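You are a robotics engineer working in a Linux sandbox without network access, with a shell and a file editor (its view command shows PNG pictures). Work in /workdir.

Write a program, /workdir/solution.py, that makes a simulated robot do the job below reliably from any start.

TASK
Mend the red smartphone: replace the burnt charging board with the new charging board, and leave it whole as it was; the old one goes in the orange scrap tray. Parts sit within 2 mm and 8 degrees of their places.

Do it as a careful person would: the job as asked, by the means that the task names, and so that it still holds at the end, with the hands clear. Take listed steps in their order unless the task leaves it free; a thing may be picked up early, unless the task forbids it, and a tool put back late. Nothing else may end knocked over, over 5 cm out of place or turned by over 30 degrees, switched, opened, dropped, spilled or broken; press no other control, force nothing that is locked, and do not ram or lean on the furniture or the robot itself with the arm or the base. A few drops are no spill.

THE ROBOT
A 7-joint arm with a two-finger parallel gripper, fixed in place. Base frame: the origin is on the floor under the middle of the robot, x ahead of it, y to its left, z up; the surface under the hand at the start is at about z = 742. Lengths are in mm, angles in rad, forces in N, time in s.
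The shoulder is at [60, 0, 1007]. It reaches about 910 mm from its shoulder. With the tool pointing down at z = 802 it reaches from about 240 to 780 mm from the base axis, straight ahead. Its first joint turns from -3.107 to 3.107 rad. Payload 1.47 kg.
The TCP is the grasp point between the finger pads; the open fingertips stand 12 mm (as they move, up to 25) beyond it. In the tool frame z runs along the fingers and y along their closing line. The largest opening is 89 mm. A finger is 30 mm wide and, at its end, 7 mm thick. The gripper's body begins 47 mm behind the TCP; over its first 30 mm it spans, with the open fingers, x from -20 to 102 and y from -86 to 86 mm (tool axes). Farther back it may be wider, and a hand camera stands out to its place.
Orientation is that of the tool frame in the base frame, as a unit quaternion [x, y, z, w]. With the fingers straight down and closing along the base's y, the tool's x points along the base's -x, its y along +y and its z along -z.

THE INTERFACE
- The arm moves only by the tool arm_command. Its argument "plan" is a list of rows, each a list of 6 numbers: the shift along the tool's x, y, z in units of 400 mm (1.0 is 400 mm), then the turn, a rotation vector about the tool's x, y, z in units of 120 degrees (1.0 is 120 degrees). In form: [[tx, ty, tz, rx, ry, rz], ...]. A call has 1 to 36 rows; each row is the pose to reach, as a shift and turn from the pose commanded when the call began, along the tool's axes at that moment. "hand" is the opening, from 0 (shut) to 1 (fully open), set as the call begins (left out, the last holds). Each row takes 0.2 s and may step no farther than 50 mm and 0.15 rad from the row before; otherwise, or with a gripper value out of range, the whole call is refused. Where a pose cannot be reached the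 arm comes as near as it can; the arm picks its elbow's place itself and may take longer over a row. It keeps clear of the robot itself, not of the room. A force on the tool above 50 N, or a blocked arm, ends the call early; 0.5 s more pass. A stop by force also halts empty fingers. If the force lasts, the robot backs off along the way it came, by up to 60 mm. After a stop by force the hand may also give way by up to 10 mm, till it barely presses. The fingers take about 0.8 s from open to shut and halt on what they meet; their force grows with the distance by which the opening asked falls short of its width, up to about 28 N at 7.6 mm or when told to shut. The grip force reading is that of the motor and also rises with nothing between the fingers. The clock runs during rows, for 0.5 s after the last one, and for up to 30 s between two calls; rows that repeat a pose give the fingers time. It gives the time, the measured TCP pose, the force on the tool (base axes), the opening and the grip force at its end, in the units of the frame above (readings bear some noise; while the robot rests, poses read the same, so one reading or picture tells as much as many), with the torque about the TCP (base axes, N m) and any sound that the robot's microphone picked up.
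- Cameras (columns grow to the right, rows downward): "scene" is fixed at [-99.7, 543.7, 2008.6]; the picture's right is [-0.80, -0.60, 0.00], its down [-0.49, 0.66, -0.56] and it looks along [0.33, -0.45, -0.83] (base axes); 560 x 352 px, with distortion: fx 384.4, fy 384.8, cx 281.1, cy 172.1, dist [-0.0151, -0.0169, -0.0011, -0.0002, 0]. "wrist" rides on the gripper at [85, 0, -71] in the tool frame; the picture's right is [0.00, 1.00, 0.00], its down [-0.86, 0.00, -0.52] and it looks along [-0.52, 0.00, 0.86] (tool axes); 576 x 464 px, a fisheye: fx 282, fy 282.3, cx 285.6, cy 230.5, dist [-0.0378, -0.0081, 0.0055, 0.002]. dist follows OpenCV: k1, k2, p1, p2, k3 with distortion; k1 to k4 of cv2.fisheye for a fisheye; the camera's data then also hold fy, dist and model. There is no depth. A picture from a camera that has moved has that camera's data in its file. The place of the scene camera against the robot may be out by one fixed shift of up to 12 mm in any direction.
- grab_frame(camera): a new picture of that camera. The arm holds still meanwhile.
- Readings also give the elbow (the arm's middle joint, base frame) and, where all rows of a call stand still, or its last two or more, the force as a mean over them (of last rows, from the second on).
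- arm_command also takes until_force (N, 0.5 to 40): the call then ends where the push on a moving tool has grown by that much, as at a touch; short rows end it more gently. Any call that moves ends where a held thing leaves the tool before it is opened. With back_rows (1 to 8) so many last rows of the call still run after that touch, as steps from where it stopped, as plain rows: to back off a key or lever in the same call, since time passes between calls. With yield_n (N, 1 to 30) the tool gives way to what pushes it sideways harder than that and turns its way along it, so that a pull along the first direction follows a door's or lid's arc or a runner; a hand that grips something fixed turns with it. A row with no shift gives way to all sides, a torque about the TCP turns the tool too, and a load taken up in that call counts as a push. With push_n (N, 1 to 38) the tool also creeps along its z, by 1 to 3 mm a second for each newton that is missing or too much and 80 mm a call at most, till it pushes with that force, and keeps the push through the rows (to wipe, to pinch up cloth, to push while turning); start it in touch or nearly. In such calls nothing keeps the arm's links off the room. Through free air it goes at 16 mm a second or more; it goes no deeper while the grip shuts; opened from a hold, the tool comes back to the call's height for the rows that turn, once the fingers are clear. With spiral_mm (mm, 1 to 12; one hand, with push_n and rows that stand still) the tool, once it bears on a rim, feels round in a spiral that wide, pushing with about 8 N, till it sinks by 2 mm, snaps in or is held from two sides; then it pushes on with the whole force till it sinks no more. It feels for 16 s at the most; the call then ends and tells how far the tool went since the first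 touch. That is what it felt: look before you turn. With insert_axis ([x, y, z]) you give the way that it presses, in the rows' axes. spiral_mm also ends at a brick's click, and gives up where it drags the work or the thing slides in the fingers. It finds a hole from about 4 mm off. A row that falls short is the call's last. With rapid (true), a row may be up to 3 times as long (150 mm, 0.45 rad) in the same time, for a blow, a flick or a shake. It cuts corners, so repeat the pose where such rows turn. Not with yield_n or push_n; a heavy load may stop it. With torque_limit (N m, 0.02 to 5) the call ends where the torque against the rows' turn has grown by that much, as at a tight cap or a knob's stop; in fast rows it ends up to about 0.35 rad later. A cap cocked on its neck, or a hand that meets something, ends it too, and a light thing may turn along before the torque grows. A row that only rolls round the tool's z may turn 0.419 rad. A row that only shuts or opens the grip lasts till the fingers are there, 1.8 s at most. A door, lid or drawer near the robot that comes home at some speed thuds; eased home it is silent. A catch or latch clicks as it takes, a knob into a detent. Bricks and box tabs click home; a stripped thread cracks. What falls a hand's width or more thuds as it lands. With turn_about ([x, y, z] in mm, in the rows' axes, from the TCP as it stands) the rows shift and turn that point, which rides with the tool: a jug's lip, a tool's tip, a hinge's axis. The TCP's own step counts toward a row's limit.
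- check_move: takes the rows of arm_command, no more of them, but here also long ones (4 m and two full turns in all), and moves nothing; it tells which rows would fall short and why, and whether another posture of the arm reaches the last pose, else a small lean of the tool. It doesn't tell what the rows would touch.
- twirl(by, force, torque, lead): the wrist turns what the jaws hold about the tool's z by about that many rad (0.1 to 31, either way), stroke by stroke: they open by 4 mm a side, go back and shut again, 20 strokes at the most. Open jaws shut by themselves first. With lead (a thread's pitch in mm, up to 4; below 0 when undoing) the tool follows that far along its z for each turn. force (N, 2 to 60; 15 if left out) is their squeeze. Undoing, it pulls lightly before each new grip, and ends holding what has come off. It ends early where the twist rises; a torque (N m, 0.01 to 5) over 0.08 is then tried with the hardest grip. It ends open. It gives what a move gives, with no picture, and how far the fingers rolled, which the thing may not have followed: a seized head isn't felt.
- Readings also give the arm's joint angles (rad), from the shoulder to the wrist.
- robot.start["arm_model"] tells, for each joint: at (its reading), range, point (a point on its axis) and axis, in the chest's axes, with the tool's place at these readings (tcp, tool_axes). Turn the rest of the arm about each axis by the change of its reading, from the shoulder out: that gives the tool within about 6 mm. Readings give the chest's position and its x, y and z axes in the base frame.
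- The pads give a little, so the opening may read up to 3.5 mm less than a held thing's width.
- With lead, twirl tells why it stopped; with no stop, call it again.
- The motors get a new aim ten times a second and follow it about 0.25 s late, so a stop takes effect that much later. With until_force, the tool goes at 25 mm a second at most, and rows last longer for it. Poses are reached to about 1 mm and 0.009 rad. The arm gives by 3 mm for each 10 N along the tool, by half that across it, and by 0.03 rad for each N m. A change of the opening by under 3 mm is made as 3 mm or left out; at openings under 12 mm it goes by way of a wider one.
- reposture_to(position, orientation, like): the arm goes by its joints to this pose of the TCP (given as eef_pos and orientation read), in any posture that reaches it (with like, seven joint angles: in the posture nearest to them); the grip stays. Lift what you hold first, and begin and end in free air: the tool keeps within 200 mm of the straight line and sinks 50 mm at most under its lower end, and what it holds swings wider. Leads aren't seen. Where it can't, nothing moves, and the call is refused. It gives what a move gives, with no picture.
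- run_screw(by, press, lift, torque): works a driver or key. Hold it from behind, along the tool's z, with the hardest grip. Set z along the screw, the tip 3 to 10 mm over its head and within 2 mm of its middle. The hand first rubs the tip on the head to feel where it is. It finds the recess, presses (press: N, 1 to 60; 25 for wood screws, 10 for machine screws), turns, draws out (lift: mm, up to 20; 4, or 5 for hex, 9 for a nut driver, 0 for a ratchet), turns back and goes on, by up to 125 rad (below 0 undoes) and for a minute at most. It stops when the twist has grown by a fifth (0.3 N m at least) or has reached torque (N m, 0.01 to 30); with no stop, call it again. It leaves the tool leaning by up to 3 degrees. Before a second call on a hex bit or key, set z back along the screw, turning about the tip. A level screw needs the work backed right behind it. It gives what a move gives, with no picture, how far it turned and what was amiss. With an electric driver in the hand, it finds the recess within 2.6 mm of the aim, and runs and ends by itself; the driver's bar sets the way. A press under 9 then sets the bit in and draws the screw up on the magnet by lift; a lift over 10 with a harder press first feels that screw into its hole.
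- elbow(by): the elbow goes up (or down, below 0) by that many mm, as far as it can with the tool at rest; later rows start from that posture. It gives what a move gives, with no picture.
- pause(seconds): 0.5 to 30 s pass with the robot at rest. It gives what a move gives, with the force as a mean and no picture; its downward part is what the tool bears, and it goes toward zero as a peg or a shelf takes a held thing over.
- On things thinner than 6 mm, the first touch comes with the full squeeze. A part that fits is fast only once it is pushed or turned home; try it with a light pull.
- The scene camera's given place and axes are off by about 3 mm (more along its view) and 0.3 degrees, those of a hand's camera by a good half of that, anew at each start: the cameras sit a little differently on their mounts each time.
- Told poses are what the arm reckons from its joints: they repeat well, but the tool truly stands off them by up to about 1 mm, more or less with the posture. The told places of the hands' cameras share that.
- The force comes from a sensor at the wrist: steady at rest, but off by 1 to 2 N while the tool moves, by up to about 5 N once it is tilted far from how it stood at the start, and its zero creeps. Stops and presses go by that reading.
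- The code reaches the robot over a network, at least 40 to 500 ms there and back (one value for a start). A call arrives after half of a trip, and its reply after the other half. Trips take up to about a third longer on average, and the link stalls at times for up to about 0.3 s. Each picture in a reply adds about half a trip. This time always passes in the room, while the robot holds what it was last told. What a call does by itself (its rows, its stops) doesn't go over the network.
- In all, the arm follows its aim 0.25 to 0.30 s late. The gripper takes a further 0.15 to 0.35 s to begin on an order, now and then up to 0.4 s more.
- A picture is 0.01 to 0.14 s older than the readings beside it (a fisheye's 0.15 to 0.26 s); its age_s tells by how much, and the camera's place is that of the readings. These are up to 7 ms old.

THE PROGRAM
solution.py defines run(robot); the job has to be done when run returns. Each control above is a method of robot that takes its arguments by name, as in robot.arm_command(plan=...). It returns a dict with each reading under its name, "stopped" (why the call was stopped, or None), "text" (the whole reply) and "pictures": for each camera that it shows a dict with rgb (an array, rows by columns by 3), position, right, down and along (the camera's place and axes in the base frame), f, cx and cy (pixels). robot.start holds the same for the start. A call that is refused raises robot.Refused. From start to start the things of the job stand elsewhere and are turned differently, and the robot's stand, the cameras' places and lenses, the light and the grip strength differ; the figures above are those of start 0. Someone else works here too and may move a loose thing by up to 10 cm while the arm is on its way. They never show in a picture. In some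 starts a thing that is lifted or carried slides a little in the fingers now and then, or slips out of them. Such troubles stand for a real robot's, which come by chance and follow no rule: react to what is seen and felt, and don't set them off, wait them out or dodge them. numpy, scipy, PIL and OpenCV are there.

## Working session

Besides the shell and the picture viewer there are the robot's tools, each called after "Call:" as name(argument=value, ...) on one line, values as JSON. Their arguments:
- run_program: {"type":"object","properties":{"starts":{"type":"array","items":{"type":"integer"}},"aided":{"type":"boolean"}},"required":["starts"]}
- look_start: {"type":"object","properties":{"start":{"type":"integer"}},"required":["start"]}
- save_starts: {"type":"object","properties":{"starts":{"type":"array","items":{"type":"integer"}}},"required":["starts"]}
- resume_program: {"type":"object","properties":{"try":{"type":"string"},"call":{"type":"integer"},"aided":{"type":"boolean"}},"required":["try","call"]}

Start 0 reads:
t: 0.0
eef_pos: [417.0, 184.8, 1004.2]
orientation: [0.0, 1.0, 0.0, 0.001]
ft_force: [0.0, 0.0, 0.0]
torque: [0.0, 0.0, 0.0]
width: 88.7
grip_force: 0.0
joint angles: [1.176, -0.314, -0.625, 2.19, -0.194, 1.213, -2.498]
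elbow: [69.1, -58.1, 1299.1]
chest position: [0.1, -0.2, 1006.9]
chest axes: [[1.0, 0.0, 0.0], [0.0, 1.0, 0.0], [0.0, 0.0, 1.0]]
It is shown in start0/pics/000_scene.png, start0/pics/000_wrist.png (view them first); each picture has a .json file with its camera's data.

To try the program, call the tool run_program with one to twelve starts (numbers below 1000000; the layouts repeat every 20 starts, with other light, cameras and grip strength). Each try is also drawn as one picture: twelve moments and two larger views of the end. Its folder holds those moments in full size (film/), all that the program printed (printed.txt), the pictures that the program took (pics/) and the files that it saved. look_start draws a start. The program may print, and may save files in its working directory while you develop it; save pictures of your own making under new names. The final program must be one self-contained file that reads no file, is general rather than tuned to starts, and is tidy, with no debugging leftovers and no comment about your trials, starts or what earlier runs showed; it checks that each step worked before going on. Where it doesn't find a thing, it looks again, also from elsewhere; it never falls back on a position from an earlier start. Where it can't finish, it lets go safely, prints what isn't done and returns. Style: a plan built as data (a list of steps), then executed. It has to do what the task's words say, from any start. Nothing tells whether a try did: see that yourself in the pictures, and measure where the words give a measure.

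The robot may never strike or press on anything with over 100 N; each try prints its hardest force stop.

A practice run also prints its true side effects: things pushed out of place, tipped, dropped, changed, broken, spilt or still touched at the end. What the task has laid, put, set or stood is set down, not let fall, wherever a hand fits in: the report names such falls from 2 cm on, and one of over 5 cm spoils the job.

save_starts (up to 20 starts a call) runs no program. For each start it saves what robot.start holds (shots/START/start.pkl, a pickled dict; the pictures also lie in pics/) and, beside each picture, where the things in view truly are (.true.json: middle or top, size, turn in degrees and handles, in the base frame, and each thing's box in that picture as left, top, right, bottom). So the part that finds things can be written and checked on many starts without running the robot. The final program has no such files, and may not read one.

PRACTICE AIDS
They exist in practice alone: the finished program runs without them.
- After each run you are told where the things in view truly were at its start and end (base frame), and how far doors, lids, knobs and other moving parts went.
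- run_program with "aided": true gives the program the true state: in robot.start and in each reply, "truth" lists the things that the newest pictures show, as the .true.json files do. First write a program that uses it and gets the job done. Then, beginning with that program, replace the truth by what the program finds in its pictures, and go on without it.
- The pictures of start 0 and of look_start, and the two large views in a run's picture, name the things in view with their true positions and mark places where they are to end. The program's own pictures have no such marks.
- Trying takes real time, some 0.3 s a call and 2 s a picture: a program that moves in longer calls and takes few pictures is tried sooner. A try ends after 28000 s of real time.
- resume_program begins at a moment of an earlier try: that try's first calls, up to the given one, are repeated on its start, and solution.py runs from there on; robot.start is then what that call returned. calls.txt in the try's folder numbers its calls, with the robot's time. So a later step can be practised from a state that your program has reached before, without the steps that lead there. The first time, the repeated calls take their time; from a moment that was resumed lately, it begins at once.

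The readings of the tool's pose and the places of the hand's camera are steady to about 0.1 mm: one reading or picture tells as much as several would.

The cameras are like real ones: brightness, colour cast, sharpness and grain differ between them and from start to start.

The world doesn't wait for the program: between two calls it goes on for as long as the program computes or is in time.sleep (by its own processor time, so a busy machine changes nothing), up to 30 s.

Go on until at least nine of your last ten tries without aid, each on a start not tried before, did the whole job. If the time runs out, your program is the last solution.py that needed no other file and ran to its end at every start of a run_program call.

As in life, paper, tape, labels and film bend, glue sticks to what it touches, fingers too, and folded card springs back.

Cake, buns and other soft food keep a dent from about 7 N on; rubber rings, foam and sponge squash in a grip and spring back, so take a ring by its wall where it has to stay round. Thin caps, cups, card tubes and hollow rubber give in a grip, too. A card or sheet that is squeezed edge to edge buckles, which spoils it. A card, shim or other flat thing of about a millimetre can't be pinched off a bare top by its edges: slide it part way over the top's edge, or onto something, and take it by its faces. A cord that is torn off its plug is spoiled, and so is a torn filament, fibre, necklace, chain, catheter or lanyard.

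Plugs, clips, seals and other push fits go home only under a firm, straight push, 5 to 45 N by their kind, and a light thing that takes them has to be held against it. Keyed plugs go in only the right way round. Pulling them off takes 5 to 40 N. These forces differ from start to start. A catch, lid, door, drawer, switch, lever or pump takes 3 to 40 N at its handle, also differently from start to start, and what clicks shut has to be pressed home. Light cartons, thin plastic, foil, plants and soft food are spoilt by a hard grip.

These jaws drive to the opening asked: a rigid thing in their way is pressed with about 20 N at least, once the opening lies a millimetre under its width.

```bash
cd /workdir; ls -laR . | head -50; cat start0/pics/*.json; nproc; free -g; python3 -V; python3 -c "import cv2, scipy, numpy; print(cv2.__version__, scipy.__version__, numpy.__version__)"
```

```text
.:
total 16
drwxr-xr-x  4 agent agent 4096 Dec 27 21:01 .
drwxr-xr-x 22 root  root  4096 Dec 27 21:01 ..
drwxr-xr-x  2 agent agent 4096 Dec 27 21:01 pics
drwxr-xr-x  3 agent agent 4096 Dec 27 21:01 start0

./pics:
total 8
drwxr-xr-x 2 agent agent 4096 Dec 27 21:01 .
drwxr-xr-x 4 agent agent 4096 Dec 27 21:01 ..

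./start0:
total 12
drwxr-xr-x 3 agent agent 4096 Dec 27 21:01 .
drwxr-xr-x 4 agent agent 4096 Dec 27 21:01 ..
drwxr-xr-x 2 agent agent 4096 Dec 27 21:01 pics

./start0/pics:
total 640
drwxr-xr-x 2 agent agent   4096 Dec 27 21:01 .
drwxr-xr-x 3 agent agent   4096 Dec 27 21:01 ..
-rw-r--r-- 1 agent agent    277 Jan  1  1970 000_scene.json
-rw-r--r-- 1 agent agent 295732 Jan  1  1970 000_scene.png
-rw-r--r-- 1 agent agent    268 Jan  1  1970 000_wrist.json
-rw-r--r-- 1 agent agent 339677 Jan  1  1970 000_wrist.png
{"position": [-99.7, 543.7, 2008.6], "right": [-0.8023, -0.597, 0.0], "down": [-0.4945, 0.6645, -0.5602], "along": [0.3344, -0.4494, -0.8283], "f": 384.4, "cx": 281.1, "cy": 172.1, "fy": 384.8, "dist": [-0.0151, -0.0169, -0.0011, -0.0002, 0], "model": "radial", "age_s": 0.046}{"position": [331.6, 185.7, 1075.2], "right": [-0.0007, 1.0, 0.001], "down": [0.8553, 0.0001, 0.5181], "along": [0.5181, 0.0012, -0.8553], "f": 282.0, "cx": 285.6, "cy": 230.5, "fy": 282.3, "dist": [-0.0378, -0.0081, 0.0055, 0.002], "model": "fisheye", "age_s": 0.208}2
               total        used        free      shared  buff/cache   available
Mem:               3           0           3           0           0           3
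Swap:              0           0           0
Python 3.13.15
4.12.0 1.16.1 2.3.5
```

View /workdir/start0/pics/000_scene.png

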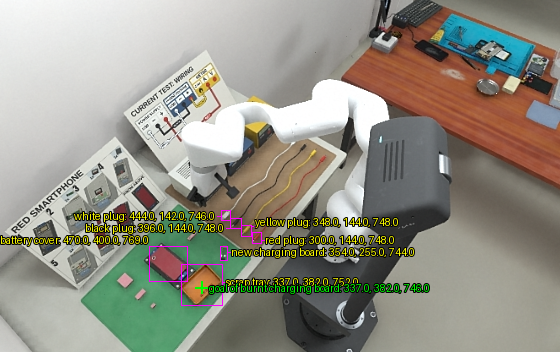

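View /workdir/start0/pics/000_wrist.png

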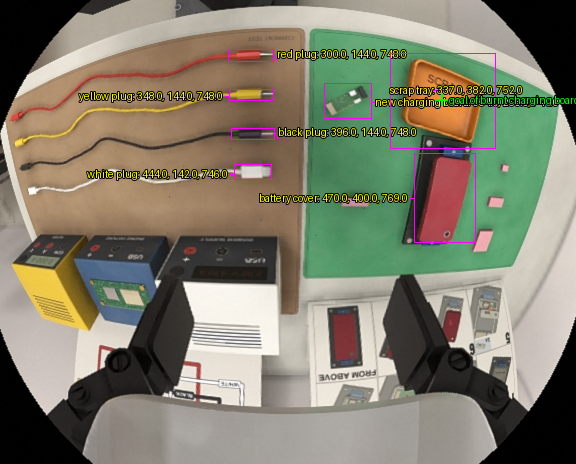

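Call:
save_starts(starts=[0,1,2,3,4,5,6,7,8,9,10,11,12,13,14,15,16,17,18,19])

```text
shots/0: start.pkl, pics/000_scene.true.json, pics/000_wrist.true.json
shots/1: start.pkl, pics/000_scene.true.json, pics/000_wrist.true.json
shots/2: start.pkl, pics/000_scene.true.json, pics/000_wrist.true.json
shots/3: start.pkl, pics/000_scene.true.json, pics/000_wrist.true.json
shots/4: start.pkl, pics/000_scene.true.json, pics/000_wrist.true.json
shots/5: start.pkl, pics/000_scene.true.json, pics/000_wrist.true.json
shots/6: start.pkl, pics/000_scene.true.json, pics/000_wrist.true.json
shots/7: start.pkl, pics/000_scene.true.json, pics/000_wrist.true.json
shots/8: start.pkl, pics/000_scene.true.json, pics/000_wrist.true.json
shots/9: start.pkl, pics/000_scene.true.json, pics/000_wrist.true.json
shots/10: start.pkl, pics/000_scene.true.json, pics/000_wrist.true.json
shots/11: start.pkl, pics/000_scene.true.json, pics/000_wrist.true.json
shots/12: start.pkl, pics/000_scene.true.json, pics/000_wrist.true.json
shots/13: start.pkl, pics/000_scene.true.json, pics/000_wrist.true.json
shots/14: start.pkl, pics/000_scene.true.json, pics/000_wrist.true.json
shots/15: start.pkl, pics/000_scene.true.json, pics/000_wrist.true.json
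shots/16: start.pkl, pics/000_scene.true.json, pics/000_wrist.true.json
shots/17: start.pkl, pics/000_scene.true.json, pics/000_wrist.true.json
shots/18: start.pkl, pics/000_scene.true.json, pics/000_wrist.true.json
shots/19: start.pkl, pics/000_scene.true.json, pics/000_wrist.true.json
```

Call:
look_start(start=1)

```text
t: 0.0
eef_pos: [474.1, 229.0, 990.9]
orientation: [0.001, 1.0, 0.0, 0.0]
ft_force: [0.0, 0.0, 0.0]
torque: [0.0, 0.0, 0.0]
width: 88.9
grip_force: 0.2
joint angles: [0.457, -0.003, 0.047, 1.976, 0.002, 1.169, -2.635]
elbow: [104.7, 25.0, 1300.3]
chest position: [-0.0, 0.2, 1006.8]
chest axes: [[1.0, 0.0, 0.0], [0.0, 1.0, 0.0], [0.0, 0.0, 1.0]]
pictures: runs/002_start1/pics/000_scene.png, runs/002_start1/pics/000_wrist.png
```

```bash
cd /workdir; ls -R shots/0 runs; cat shots/0/pics/*.true.json; echo; python3 -c "
import pickle
s=pickle.load(open('shots/0/start.pkl','rb'))
for k,v in s.items():
    if k=='pictures':
        for c,p in v.items(): print(c,{a:(b if a!='rgb' else b.shape) for a,b in p.items()})
    else: print(k,v)
"
```

```text
runs:
002_start1

runs/002_start1:
pics

runs/002_start1/pics:
000_scene.json
000_scene.png
000_wrist.json
000_wrist.png

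shots/0:
pics
start.pkl

shots/0/pics:
000_scene.json
000_scene.png
000_scene.true.json
000_wrist.json
000_wrist.png
000_wrist.true.json
{"time_s": 0.0, "things": [{"name": "new charging board", "centre": [354.0, 255.0, 744.0], "size": [50.0, 17.0, 5.0], "yaw": -58.0, "tilt": 0, "foot_top_z": [742.0, 747.0], "box": [220, 246, 227, 260]}, {"name": "battery cover", "centre": [470.0, 400.0, 769.0], "size": [60.0, 126.0, 8.0], "yaw": -90.0, "tilt": 0, "foot_top_z": [765.0, 773.0], "box": [149, 246, 187, 281]}, {"name": "orange scrap tray", "top": [337.0, 382.0, 746.0], "size": [100.0, 76.0], "yaw": 83.0}, {"name": "black plug", "centre": [396.0, 144.0, 748.0], "size": [12.0, 12.0, 50.0], "yaw": 0.0, "tilt": 90, "foot_top_z": [741.0, 754.0], "box": [230, 218, 241, 228]}, {"name": "white plug", "centre": [444.0, 142.0, 746.0], "size": [16.0, 8.0, 45.0], "yaw": 0.0, "tilt": 90, "foot_top_z": [742.0, 750.0], "box": [221, 210, 230, 220]}, {"name": "yellow plug", "centre": [348.0, 144.0, 748.0], "size": [12.0, 12.0, 50.0], "yaw": 0.0, "tilt": 90, "foot_top_z": [741.0, 754.0], "box": [241, 225, 251, 236]}, {"name": "red plug", "centre": [300.0, 144.0, 748.0], "size": [12.0, 12.0, 50.0], "yaw": 0.0, "tilt": 90, "foot_top_z": [741.0, 754.0], "box": [252, 232, 261, 243]}, {"name": "scrap tray", "centre": [337.0, 382.0, 752.0], "size": [110.0, 85.0, 20.0], "yaw": 83.0, "tilt": 0, "foot_top_z": [742.0, 762.0], "box": [181, 264, 222, 305]}]}{"time_s": 0.0, "things": [{"name": "new charging board", "centre": [354.0, 255.0, 744.0], "size": [50.0, 17.0, 5.0], "yaw": -58.0, "tilt": 0, "foot_top_z": [742.0, 747.0], "box": [324, 83, 371, 118]}, {"name": "battery cover", "centre": [470.0, 400.0, 769.0], "size": [60.0, 126.0, 8.0], "yaw": -90.0, "tilt": 0, "foot_top_z": [765.0, 773.0], "box": [414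, 153, 475, 242]}, {"name": "orange scrap tray", "top": [337.0, 382.0, 746.0], "size": [100.0, 76.0], "yaw": 83.0}, {"name": "black plug", "centre": [396.0, 144.0, 748.0], "size": [12.0, 12.0, 50.0], "yaw": 0.0, "tilt": 90, "foot_top_z": [741.0, 754.0], "box": [231, 128, 274, 139]}, {"name": "white plug", "centre": [444.0, 142.0, 746.0], "size": [16.0, 8.0, 45.0], "yaw": 0.0, "tilt": 90, "foot_top_z": [742.0, 750.0], "box": [234, 164, 271, 179]}, {"name": "yellow plug", "centre": [348.0, 144.0, 748.0], "size": [12.0, 12.0, 50.0], "yaw": 0.0, "tilt": 90, "foot_top_z": [741.0, 754.0], "box": [229, 89, 273, 100]}, {"name": "red plug", "centre": [300.0, 144.0, 748.0], "size": [12.0, 12.0, 50.0], "yaw": 0.0, "tilt": 90, "foot_top_z": [741.0, 754.0], "box": [228, 49, 273, 61]}, {"name": "scrap tray", "centre": [337.0, 382.0, 752.0], "size": [110.0, 85.0, 20.0], "yaw": 83.0, "tilt": 0, "foot_top_z": [742.0, 762.0], "box": [390, 53, 495, 148]}]}
stopped None
text t: 0.0
eef_pos: [417.0, 184.8, 1004.2]
orientation: [0.0, 1.0, 0.0, 0.001]
ft_force: [0.0, 0.0, 0.0]
torque: [0.0, 0.0, 0.0]
width: 88.7
grip_force: 0.0
joint angles: [1.176, -0.314, -0.625, 2.19, -0.194, 1.213, -2.498]
elbow: [69.1, -58.1, 1299.1]
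chest position: [0.1, -0.2, 1006.9]
chest axes: [[1.0, 0.0, 0.0], [0.0, 1.0, 0.0], [0.0, 0.0, 1.0]]
t 0.0
eef_pos [417.0, 184.8, 1004.2]
orientation [0.0, 1.0, 0.0, 0.001]
ft_force [0.0, 0.0, 0.0]
torque [0.0, 0.0, 0.0]
width 88.7
grip_force 0.0
joint angles [1.176, -0.314, -0.625, 2.19, -0.194, 1.213, -2.498]
elbow [69.1, -58.1, 1299.1]
chest position [0.1, -0.2, 1006.9]
chest axes [[1.0, 0.0, 0.0], [0.0, 1.0, 0.0], [0.0, 0.0, 1.0]]
scene {'position': array([ -99.7,  543.7, 2008.6]), 'right': array([-0.8023, -0.597 ,  0.    ]), 'down': array([-0.4945,  0.6645, -0.5602]), 'along': array([ 0.3344, -0.4494, -0.8283]), 'f': 384.4, 'cx': 281.1, 'cy': 172.1, 'fy': 384.8, 'dist': array([-0.0151, -0.0169, -0.0011, -0.0002,  0.    ]), 'model': 'radial', 'age_s': 0.046, 'rgb': (352, 560, 3)}
wrist {'position': array([ 331.6,  185.7, 1075.2]), 'right': array([-7.e-04,  1.e+00,  1.e-03]), 'down': array([8.553e-01, 1.000e-04, 5.181e-01]), 'along': array([ 0.5181,  0.0012, -0.8553]), 'f': 282.0, 'cx': 285.6, 'cy': 230.5, 'fy': 282.3, 'dist': array([-0.0378, -0.0081,  0.0055,  0.002 ]), 'model': 'fisheye', 'age_s': 0.208, 'rgb': (464, 576, 3)}
arm_model {'at': [1.17688, -0.31346, -0.62413, 2.19021, -0.19426, 1.21388, -2.49669], 'range': [[-3.05433, 3.05433], [-2.02458, 2.05949], [-3.05433, 3.05433], [-0.05236, 3.15905], [-3.05433, 3.05433], [-1.65806, 3.10669], [-3.05433, 3.05433]], 'point': [[60.0, 0.0, 0.0], [60.0, 0.0, 0.0], [25.3, -83.4, 278.7], [69.2, -57.8, 291.9], [356.0, 139.1, 243.7], [356.0, 139.1, 243.7], [416.9, 184.7, 146.8]], 'axis': [[0.0, 0.0, 1.0], [-0.9234, 0.3839, 0.0], [-0.1183, -0.2847, 0.9513], [-0.5359, 0.8249, 0.1802], [0.7494, 0.563, -0.3486], [-0.6009, 0.7993, -0.0008], [0.0012, -0.0001, -1.0]], 'slides': [False, False, False, False, False, False, False], 'tcp':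 [417.1, 184.7, -3.0], 'tool_axes': [[-1.0, 0.0002, -0.0012], [0.0002, 1.0, -0.0001], [0.0012, -0.0001, -1.0]]}
```

View /workdir/runs/002_start1/pics/000_wrist.png

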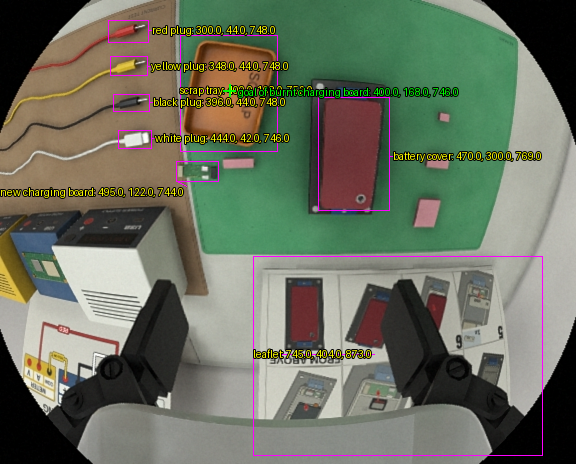

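View /workdir/runs/002_start1/pics/000_scene.png

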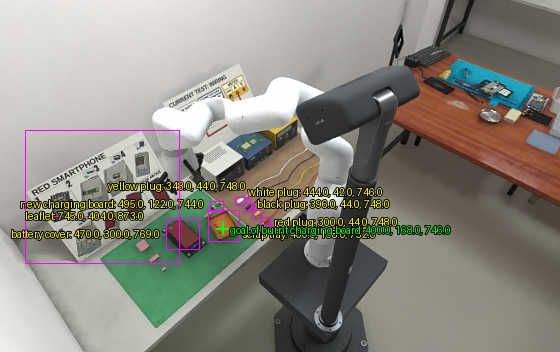

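```bash
cd /workdir; mkdir -p view; python3 -c "
import pickle,json,cv2,numpy as np
W=[];S=[]
for i in range(20):
    s=pickle.load(open(f'shots/{i}/start.pkl','rb'))
    print(i,s['eef_pos'],s['orientation'], s['chest position'], list(s.keys())[-4:] if i==0 else '')
    seen={}
    for c in ('scene','wrist'):
        for t in json.load(open(f'shots/{i}/pics/000_{c}.true.json'))['things']:
            seen[t['name']]=t
    for n,t in seen.items():
        if 'plug' in n or n=='orange scrap tray': continue
        print('    ',n,t.get('centre'),t['size'],t['yaw'],t.get('tilt'),t.get('foot_top_z'))
    p=s['pictures'] if 'pictures' in s else s
    W.append(p['wrist']['rgb'][:,:,::-1]);S.append(p['scene']['rgb'][:,:,::-1])
for k in range(0,20,6):
    w=W[k:k+6]
    while len(w)<6: w.append(w[0]*0)
    cv2.imwrite(f'view/w{k}.png',np.vstack([np.hstack(w[:3]),np.hstack(w[3:])]))
"
```

```text
0 [417.0, 184.8, 1004.2] [0.0, 1.0, 0.0, 0.001] [0.1, -0.2, 1006.9] ['chest position', 'chest axes', 'pictures', 'arm_model']
     new charging board [354.0, 255.0, 744.0] [50.0, 17.0, 5.0] -58.0 0 [742.0, 747.0]
     battery cover [470.0, 400.0, 769.0] [60.0, 126.0, 8.0] -90.0 0 [765.0, 773.0]
     scrap tray [337.0, 382.0, 752.0] [110.0, 85.0, 20.0] 83.0 0 [742.0, 762.0]
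1 [474.1, 229.0, 990.9] [0.001, 1.0, 0.0, 0.0] [-0.0, 0.2, 1006.8] 
     new charging board [495.0, 122.0, 744.0] [50.0, 17.0, 5.0] -96.0 0 [742.0, 747.0]
     battery cover [470.0, 300.0, 769.0] [60.0, 126.0, 8.0] -90.0 0 [765.0, 773.0]
     scrap tray [400.0, 168.0, 752.0] [110.0, 85.0, 20.0] -14.0 0 [742.0, 762.0]
     leaflet [745.0, 404.0, 873.0] [420.0, 193.0, 265.0] -92.0 0 [740.0, 1005.0]
2 [284.6, 439.5, 1030.4] [0.0, 1.0, -0.001, 0.0] [-0.1, -0.1, 1007.1] 
     new charging board [502.0, 229.0, 744.0] [50.0, 17.0, 5.0] -83.0 0 [742.0, 747.0]
     battery cover [470.0, 350.0, 769.0] [60.0, 126.0, 8.0] -90.0 0 [765.0, 773.0]
     scrap tray [390.0, 207.0, 752.0] [110.0, 85.0, 20.0] 75.0 0 [742.0, 762.0]
3 [448.4, 270.8, 1090.2] [-0.001, 1.0, -0.002, 0.0] [-0.1, 0.1, 1007.0] 
     new charging board [594.0, 182.0, 744.0] [50.0, 17.0, 5.0] -122.0 0 [742.0, 747.0]
     battery cover [520.0, 300.0, 769.0] [60.0, 126.0, 8.0] -90.0 0 [765.0, 773.0]
     scrap tray [415.0, 182.0, 752.0] [110.0, 85.0, 20.0] -90.0 0 [742.0, 762.0]
4 [372.2, 289.0, 1090.6] [0.0, 1.0, 0.0, 0.0] [-0.2, 0.1, 1007.0] 
     new charging board [484.0, 347.0, 744.0] [50.0, 17.0, 5.0] -90.0 0 [742.0, 747.0]
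     battery cover [520.0, 450.0, 769.0] [60.0, 126.0, 8.0] -90.0 0 [765.0, 773.0]
     scrap tray [618.0, 310.0, 752.0] [110.0, 85.0, 20.0] 8.0 0 [742.0, 762.0]
5 [358.8, 231.1, 1085.8] [-0.001, 1.0, 0.0, 0.0] [-0.1, 0.2, 1007.1] 
     new charging board [542.0, 169.0, 744.0] [50.0, 17.0, 5.0] -103.0 0 [742.0, 747.0]
     battery cover [570.0, 350.0, 769.0] [60.0, 126.0, 8.0] -90.0 0 [765.0, 773.0]
     scrap tray [465.0, 232.0, 752.0] [110.0, 85.0, 20.0] -90.0 0 [742.0, 762.0]
6 [134.7, 443.7, 1064.4] [0.001, 1.0, 0.0, 0.0] [0.0, -0.1, 1007.0] 
     new charging board [496.0, 310.0, 744.0] [50.0, 17.0, 5.0] -127.0 0 [742.0, 747.0]
     battery cover [570.0, 450.0, 769.0] [60.0, 126.0, 8.0] -90.0 0 [765.0, 773.0]
     scrap tray [434.0, 506.0, 752.0] [110.0, 85.0, 20.0] 100.0 0 [742.0, 762.0]
7 [367.9, 134.3, 1005.4] [0.0, 1.0, -0.001, 0.0] [0.1, 0.1, 1007.0] 
     new charging board [663.0, 246.0, 744.0] [50.0, 17.0, 5.0] -105.0 0 [742.0, 747.0]
     battery cover [620.0, 400.0, 769.0] [60.0, 126.0, 8.0] -90.0 0 [765.0, 773.0]
     scrap tray [554.0, 269.0, 752.0] [110.0, 85.0, 20.0] -99.0 0 [742.0, 762.0]
8 [413.6, 30.3, 1028.7] [0.0, 1.0, 0.0, 0.0] [-0.1, 0.1, 1007.1] 
     new charging board [553.0, 292.0, 744.0] [50.0, 17.0, 5.0] -116.0 0 [742.0, 747.0]
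     battery cover [570.0, 400.0, 769.0] [60.0, 126.0, 8.0] -90.0 0 [765.0, 773.0]
     scrap tray [465.0, 282.0, 752.0] [110.0, 85.0, 20.0] -90.0 0 [742.0, 762.0]
9 [151.6, 329.9, 1081.4] [0.0, 1.0, 0.0, 0.0] [-0.1, -0.0, 1007.2] 
     new charging board [549.0, 173.0, 744.0] [50.0, 17.0, 5.0] -85.0 0 [742.0, 747.0]
     battery cover [570.0, 350.0, 769.0] [60.0, 126.0, 8.0] -90.0 0 [765.0, 773.0]
10 [393.5, 343.7, 1046.0] [0.0, 1.0, 0.0, 0.0] [0.0, 0.0, 1006.8] 
     new charging board [541.0, 282.0, 744.0] [50.0, 17.0, 5.0] -85.0 0 [742.0, 747.0]
     battery cover [470.0, 400.0, 769.0] [60.0, 126.0, 8.0] -90.0 0 [765.0, 773.0]
     scrap tray [365.0, 282.0, 752.0] [110.0, 85.0, 20.0] -90.0 0 [742.0, 762.0]
     leaflet [755.0, 460.0, 873.0] [420.0, 193.0, 265.0] -89.0 0 [740.0, 1005.0]
11 [108.9, 404.7, 1069.2] [0.0, 1.0, 0.0, 0.0] [0.1, 0.1, 1006.9] 
     new charging board [468.0, 189.0, 744.0] [50.0, 17.0, 5.0] -84.0 0 [742.0, 747.0]
     battery cover [470.0, 300.0, 769.0] [60.0, 126.0, 8.0] -90.0 0 [765.0, 773.0]
12 [462.7, 266.3, 1015.5] [0.0, 1.0, 0.0, 0.0] [-0.1, -0.1, 1006.8] 
     new charging board [551.0, 340.0, 744.0] [50.0, 17.0, 5.0] -114.0 0 [742.0, 747.0]
     battery cover [570.0, 450.0, 769.0] [60.0, 126.0, 8.0] -90.0 0 [765.0, 773.0]
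     scrap tray [465.0, 332.0, 752.0] [110.0, 85.0, 20.0] -90.0 0 [742.0, 762.0]
13 [190.3, 311.8, 994.5] [0.001, 1.0, 0.0, 0.0] [0.1, -0.1, 1006.9] 
     new charging board [631.0, 216.0, 744.0] [50.0, 17.0, 5.0] -89.0 0 [742.0, 747.0]
     battery cover [570.0, 350.0, 769.0] [60.0, 126.0, 8.0] -90.0 0 [765.0, 773.0]
     scrap tray [479.0, 254.0, 752.0] [110.0, 85.0, 20.0] 140.0 0 [742.0, 762.0]
14 [462.7, 11.4, 989.6] [-0.001, 1.0, 0.0, 0.0] [-0.1, 0.0, 1007.1] 
     new charging board [568.0, 138.0, 744.0] [50.0, 17.0, 5.0] -96.0 0 [742.0, 747.0]
     battery cover [570.0, 300.0, 769.0] [60.0, 126.0, 8.0] -90.0 0 [765.0, 773.0]
     scrap tray [461.0, 203.0, 752.0] [110.0, 85.0, 20.0] 161.0 0 [742.0, 762.0]
15 [209.6, 449.3, 1042.8] [0.0, 1.0, 0.0, 0.0] [-0.1, 0.0, 1006.9] 
     new charging board [639.0, 347.0, 744.0] [50.0, 17.0, 5.0] -113.0 0 [742.0, 747.0]
     battery cover [570.0, 450.0, 769.0] [60.0, 126.0, 8.0] -90.0 0 [765.0, 773.0]
     scrap tray [465.0, 332.0, 752.0] [110.0, 85.0, 20.0] -90.0 0 [742.0, 762.0]
16 [306.2, 405.9, 1094.6] [0.0, 1.0, 0.0, 0.0] [-0.0, 0.1, 1007.1] 
     new charging board [518.0, 271.0, 744.0] [50.0, 17.0, 5.0] -55.0 0 [742.0, 747.0]
     battery cover [570.0, 400.0, 769.0] [60.0, 126.0, 8.0] -90.0 0 [765.0, 773.0]
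     scrap tray [434.0, 433.0, 752.0] [110.0, 85.0, 20.0] 87.0 0 [742.0, 762.0]
17 [260.6, 397.0, 1094.4] [0.001, 1.0, 0.0, -0.001] [-0.0, 0.1, 1006.9] 
     battery cover [520.0, 300.0, 769.0] [60.0, 126.0, 8.0] -90.0 0 [765.0, 773.0]
     scrap tray [419.0, 191.0, 752.0] [110.0, 85.0, 20.0] -80.0 0 [742.0, 762.0]
18 [284.8, 440.0, 1005.5] [0.0, 1.0, 0.0, 0.0] [0.0, 0.2, 1007.0] 
     new charging board [530.0, 311.0, 744.0] [50.0, 17.0, 5.0] -113.0 0 [742.0, 747.0]
     battery cover [470.0, 450.0, 769.0] [60.0, 126.0, 8.0] -90.0 0 [765.0, 773.0]
     scrap tray [365.0, 332.0, 752.0] [110.0, 85.0, 20.0] -90.0 0 [742.0, 762.0]
19 [388.9, -48.0, 1081.4] [0.0, 1.0, 0.0, 0.001] [0.0, -0.1, 1007.1] 
     new charging board [586.0, 201.0, 750.0] [50.0, 17.0, 5.0] -122.0 13 [742.0, 758.0]
     battery cover [570.0, 350.0, 769.0] [60.0, 126.0, 8.0] -90.0 0 [765.0, 773.0]
```

View /workdir/view/w0.png

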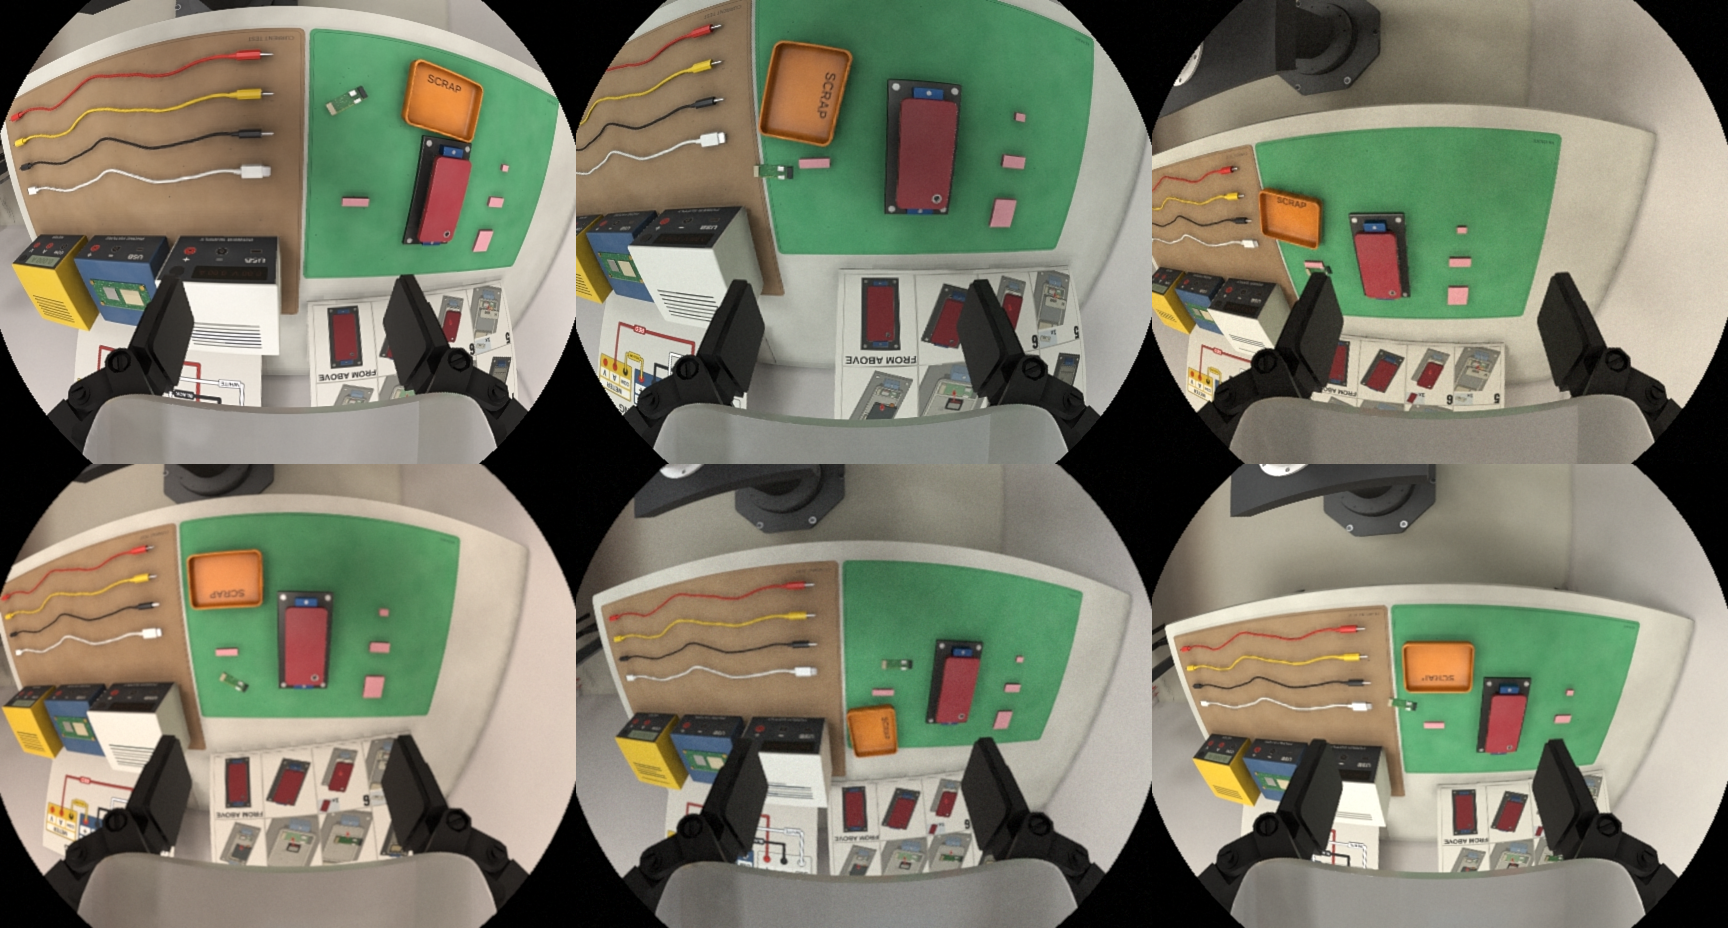

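View /workdir/view/w12.png

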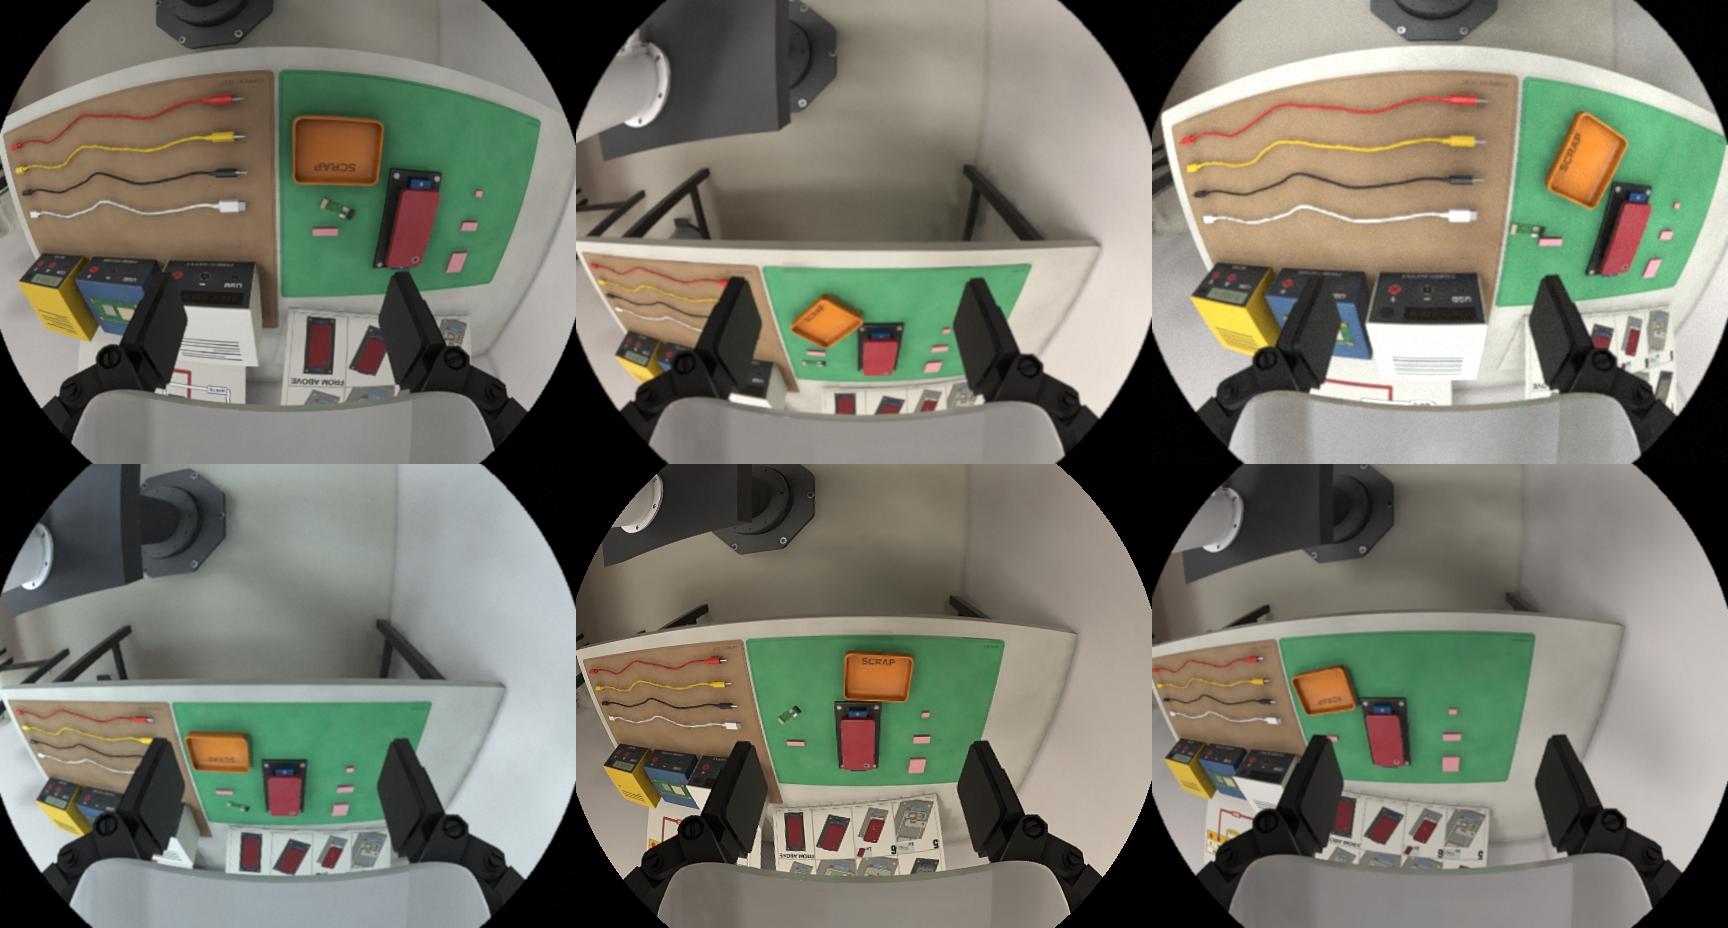

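```bash
cd /workdir; mkdir -p dev; cat > dev/lib0.py <<'EOF'
import numpy as np, cv2, pickle
from scipy.spatial.transform import Rotation as Rot
DOWN = np.array([[-1.,0,0],[0,1,0],[0,0,-1]])
CAM = np.array([85.,0,-71])
def ori(yaw=0., pitch=0., roll=0.):
    """yaw about base z (deg); pitch>0 points fingers toward +x (deg)"""
    return Rot.from_euler('z',yaw,degrees=True).as_matrix() @ Rot.from_euler('y',-pitch,degrees=True).as_matrix() @ Rot.from_euler('x',roll,degrees=True).as_matrix() @ DOWN
class Arm:
    def __init__(s, robot):
        s.r=robot; s.take(robot.start); s.cp=s.p.copy(); s.cR=s.R.copy(); s.n=0
    def take(s,o):
        s.o=o; s.p=np.array(o['eef_pos'],float); s.R=Rot.from_quat(o['orientation']).as_matrix(); s.f=np.array(o['ft_force'],float); s.w=o['width']
        return o
    def rows(s,p,R,step=40.,ang=0.13):
        d=s.cR.T@(np.array(p,float)-s.cp); rv=Rot.from_matrix(s.cR.T@R).as_rotvec()
        n=max(1,int(np.ceil(max(np.linalg.norm(d)/step,np.linalg.norm(rv)/ang))))
        return [list(d*k/n/400)+list(rv*k/n/np.radians(120)) for k in range(1,n+1)]
    def move(s,p,R=None,step=40.,hold=0,**kw):
        R=s.cR if R is None else R
        rows=s.rows(p,R,step)
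        rows+= [rows[-1]]*hold
        o=s.take(s.r.arm_command(plan=[[float(v) for v in r] for r in rows],**kw))
        if o['stopped']: s.cp=s.p.copy(); s.cR=R.copy()
        else: s.cp=np.array(p,float); s.cR=R.copy()
        s.log('move',p,kw)
        return o
    def log(s,*a):
        o=s.o
        print(a[0],np.round(a[1],1) if len(a)>1 else '',*a[2:],'-> t',o['t'],'p',o['eef_pos'],'rerr',np.round(np.degrees(Rot.from_matrix(s.R@s.cR.T).as_rotvec()),2),'F',o['ft_force'],'T',o['torque'],'w',o['width'],'g',o['grip_force'],'stop',o['stopped'], {k:v for k,v in o.items() if 'sound' in k or 'mean' in k})
    def hand(s,w,n=5):
        o=s.take(s.r.arm_command(plan=[[0.]*6]*n,hand=float(np.clip(w/89.,0,1)))); s.log('hand',w); return o
    def pic(s,name=None,cam='wrist'):
        o=s.r.grab_frame(camera=cam); p=o['pictures'][cam]
        if name:
            pickle.dump(dict(pic=p,p=s.p,R=s.R,w=s.w,truth=o.get('truth')),open(name+'.pkl','wb'))
            cv2.imwrite(name+'.png',p['rgb'][:,:,::-1])
        return p
    def truth(s,name):
        for t in s.o.get('truth',[]):
            if t['name']==name: return t
EOF
cat > dev/e1.py <<'EOF'
def run(robot):
    a=Arm(robot)
    print(robot.start.get('truth'))
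    # leaflet centre 745,404,873 ; leaning
    n=np.array([-0.81,0,0.59]); up=np.array([0.59,0,0.81]); c=np.array([745,404,873.])
    R=ori(0,35)
    k=0
    a.move([450,350,1000],R)
    print(a.o['text']); print(a.o.keys())
    for (u,v,d) in [(0,0,260),(-140,60,165),(-45,60,165),(50,60,165),(140,60,165),(140,-50,175),(50,-50,175),(-45,-50,175),(-140,-50,175)]:
        cam=c+n*d+up*v+np.array([0,-u,0])
        p=cam-R@CAM
        a.move(p,R,hold=2); a.pic(f'leaf{k}'); k+=1
    a.move([450,300,950],ori(0,0))
    for j,(cam,pt) in enumerate([([470,300,950],-20),([430,300,890],-15),([500,300,890],-15),([400,300,870],0)]):
        R=ori(0,pt)
        a.move(np.array(cam)-R@CAM,R,hold=2); a.pic(f'ph{j}')
    print(a.o['text'])
    print(robot.grab_frame(camera='wrist')['text'])
EOF
cat dev/lib0.py dev/e1.py > solution.py
```

```text
(no output)
```

Call:
run_program(starts=[1], aided=true)

```text
start 1: the program ran to its end; ended at 35 s after 29 calls; force stops 0; side effects: none; picture: runs/003_start1/film.png
truly, at the start (base frame, mm): new charging board middle [495.0, 122.0, 744.0], turned -96.0 degrees; battery cover middle [470.0, 300.0, 769.0], turned -90.0 degrees; orange scrap tray top [400.0, 168.0, 746.0], turned -14.0 degrees; scrap tray middle [400.0, 168.0, 752.0], turned -14.0 degrees; white plug middle [444.0, 42.0, 746.0], turned 0.0 degrees; black plug middle [396.0, 44.0, 748.0], turned 0.0 degrees; yellow plug middle [348.0, 44.0, 748.0], turned 0.0 degrees; red plug middle [300.0, 44.0, 748.0], turned 0.0 degrees; leaflet middle [745.0, 404.0, 873.0], turned -92.0 degrees
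truly, at the end (base frame, mm): new charging board middle [495.0, 122.0, 744.0], turned -96.0 degrees; battery cover middle [470.0, 300.0, 769.0], turned -90.0 degrees; orange scrap tray top [400.0, 168.0, 746.0], turned -14.0 degrees; scrap tray middle [400.0, 168.0, 752.0], turned -14.0 degrees; white plug middle [444.0, 42.0, 746.0], turned 0.0 degrees; black plug middle [396.0, 44.0, 748.0], turned 0.0 degrees; yellow plug middle [348.0, 44.0, 748.0], turned 0.0 degrees; red plug middle [300.0, 44.0, 748.0], turned 0.0 degrees; leaflet middle [745.0, 404.0, 873.0], turned -92.0 degrees
 -0.18]}
move [ 757.1  354.  1009.5] {} -> t 12.1 p [704.1, 287.4, 1012.8] rerr [ 0.18 -0.02 -0.18] F [-0.2, -0.1, 0.1] T [-0.01, -0.02, 0.03] w 88.9 g 0.1 stop None {'mean force': [-0.02, -0.4, 0.11]}
move [ 757.1  264.  1009.5] {} -> t 14.2 p [704.2, 197.7, 1012.1] rerr [ 0.18 -0.02 -0.18] F [-0.2, -0.1, -0.3] T [0.02, -0.06, 0.03] w 88.9 g 0.2 stop None {'mean force': [-0.26, -0.41, -0.03]}
move [684.1 264.  926.3] {} -> t 16.4 p [630.9, 197.4, 928.7] rerr [ 0.18 -0.02 -0.18] F [-0.2, -0.4, 0.3] T [0.05, 0.0, 0.05] w 88.9 g 0.1 stop None {'mean force': [-0.48, -0.33, 0.08]}
move [684.1 354.  926.3] {} -> t 18.5 p [631.7, 288.1, 929.0] rerr [ 0.18 -0.02 -0.18] F [0.1, -0.5, 0.2] T [0.06, 0.03, 0.06] w 88.9 g 0.0 stop None {'mean force': [-0.03, -0.16, 0.09]}
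move [684.1 449.  926.3] {} -> t 20.7 p [631.7, 383.0, 929.3] rerr [ 0.18 -0.02 -0.18] F [-0.3, -0.4, -0.4] T [0.04, -0.06, 0.04] w 88.9 g 0.1 stop None {'mean force': [-0.41, -0.02, -0.12]}
move [684.1 544.  926.3] {} -> t 22.9 p [631.2, 477.5, 929.4] rerr [ 0.14 -0.02 -0.07] F [0.0, -0.3, -0.2] T [0.01, -0.03, 0.04] w 88.9 g 0.0 stop None {'mean force': [0.08, -0.12, 0.19]}
move [450 300 950] {} -> t 25.8 p [396.7, 234.0, 952.5] rerr [ 0.34 -0.46  0.11] F [-0.3, -0.3, 0.2] T [0.03, -0.03, 0.0] w 88.9 g 0.1 stop None {}
move [525.6 300.  854.2] {} -> t 27.8 p [473.1, 233.7, 856.3] rerr [ 0.   -0.19  0.  ] F [-0.3, -0.2, -0.3] T [0.03, -0.03, 0.0] w 88.9 g 0.1 stop None {'mean force': [-0.15, -0.19, -0.4]}
move [493.7 300.  799.4] {} -> t 29.7 p [441.5, 234.1, 802.3] rerr [ 0.23  0.06 -0.03] F [0.0, 0.1, -0.1] T [-0.01, 0.0, 0.0] w 88.9 g 0.0 stop None {'mean force': [0.03, -0.01, -0.4]}
move [563.7 300.  799.4] {} -> t 31.6 p [510.9, 233.9, 801.5] rerr [ 0.23  0.06 -0.03] F [-0.5, -0.1, -0.1] T [0.02, -0.08, 0.0] w 88.9 g 0.1 stop None {'mean force': [-0.01, -0.24, -0.1]}
move [485. 300. 799.] {} -> t 33.8 p [432.3, 234.4, 801.5] rerr [ 0.34  0.   -0.11] F [-0.2, -0.2, -0.3] T [0.02, -0.04, 0.0] w 88.9 g 0.1 stop None {'mean force': [-0.14, -0.47, 0.01]}
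t: 33.8
eef_pos: [432.3, 234.4, 801.5]
orientation: [0.001, 1.0, 0.003, 0.0]
ft_force: [-0.2, -0.2, -0.3]
mean force: [-0.14, -0.47, 0.01]
torque: [0.02, -0.04, 0.0]
width: 88.9
grip_force: 0.1
joint angles: [0.298, 0.188, 0.258, 2.354, -0.075, 0.604, -2.525]
elbow: [156.0, 44.0, 1285.0]
joints allow a turn about the tool's z of: [5.76, -0.524]
chest position: [-0.0, 0.2, 1006.8]
chest axes: [[1.0, 0.0, 0.0], [0.0, 1.0, 0.0], [0.0, 0.0, 1.0]]
taken
```

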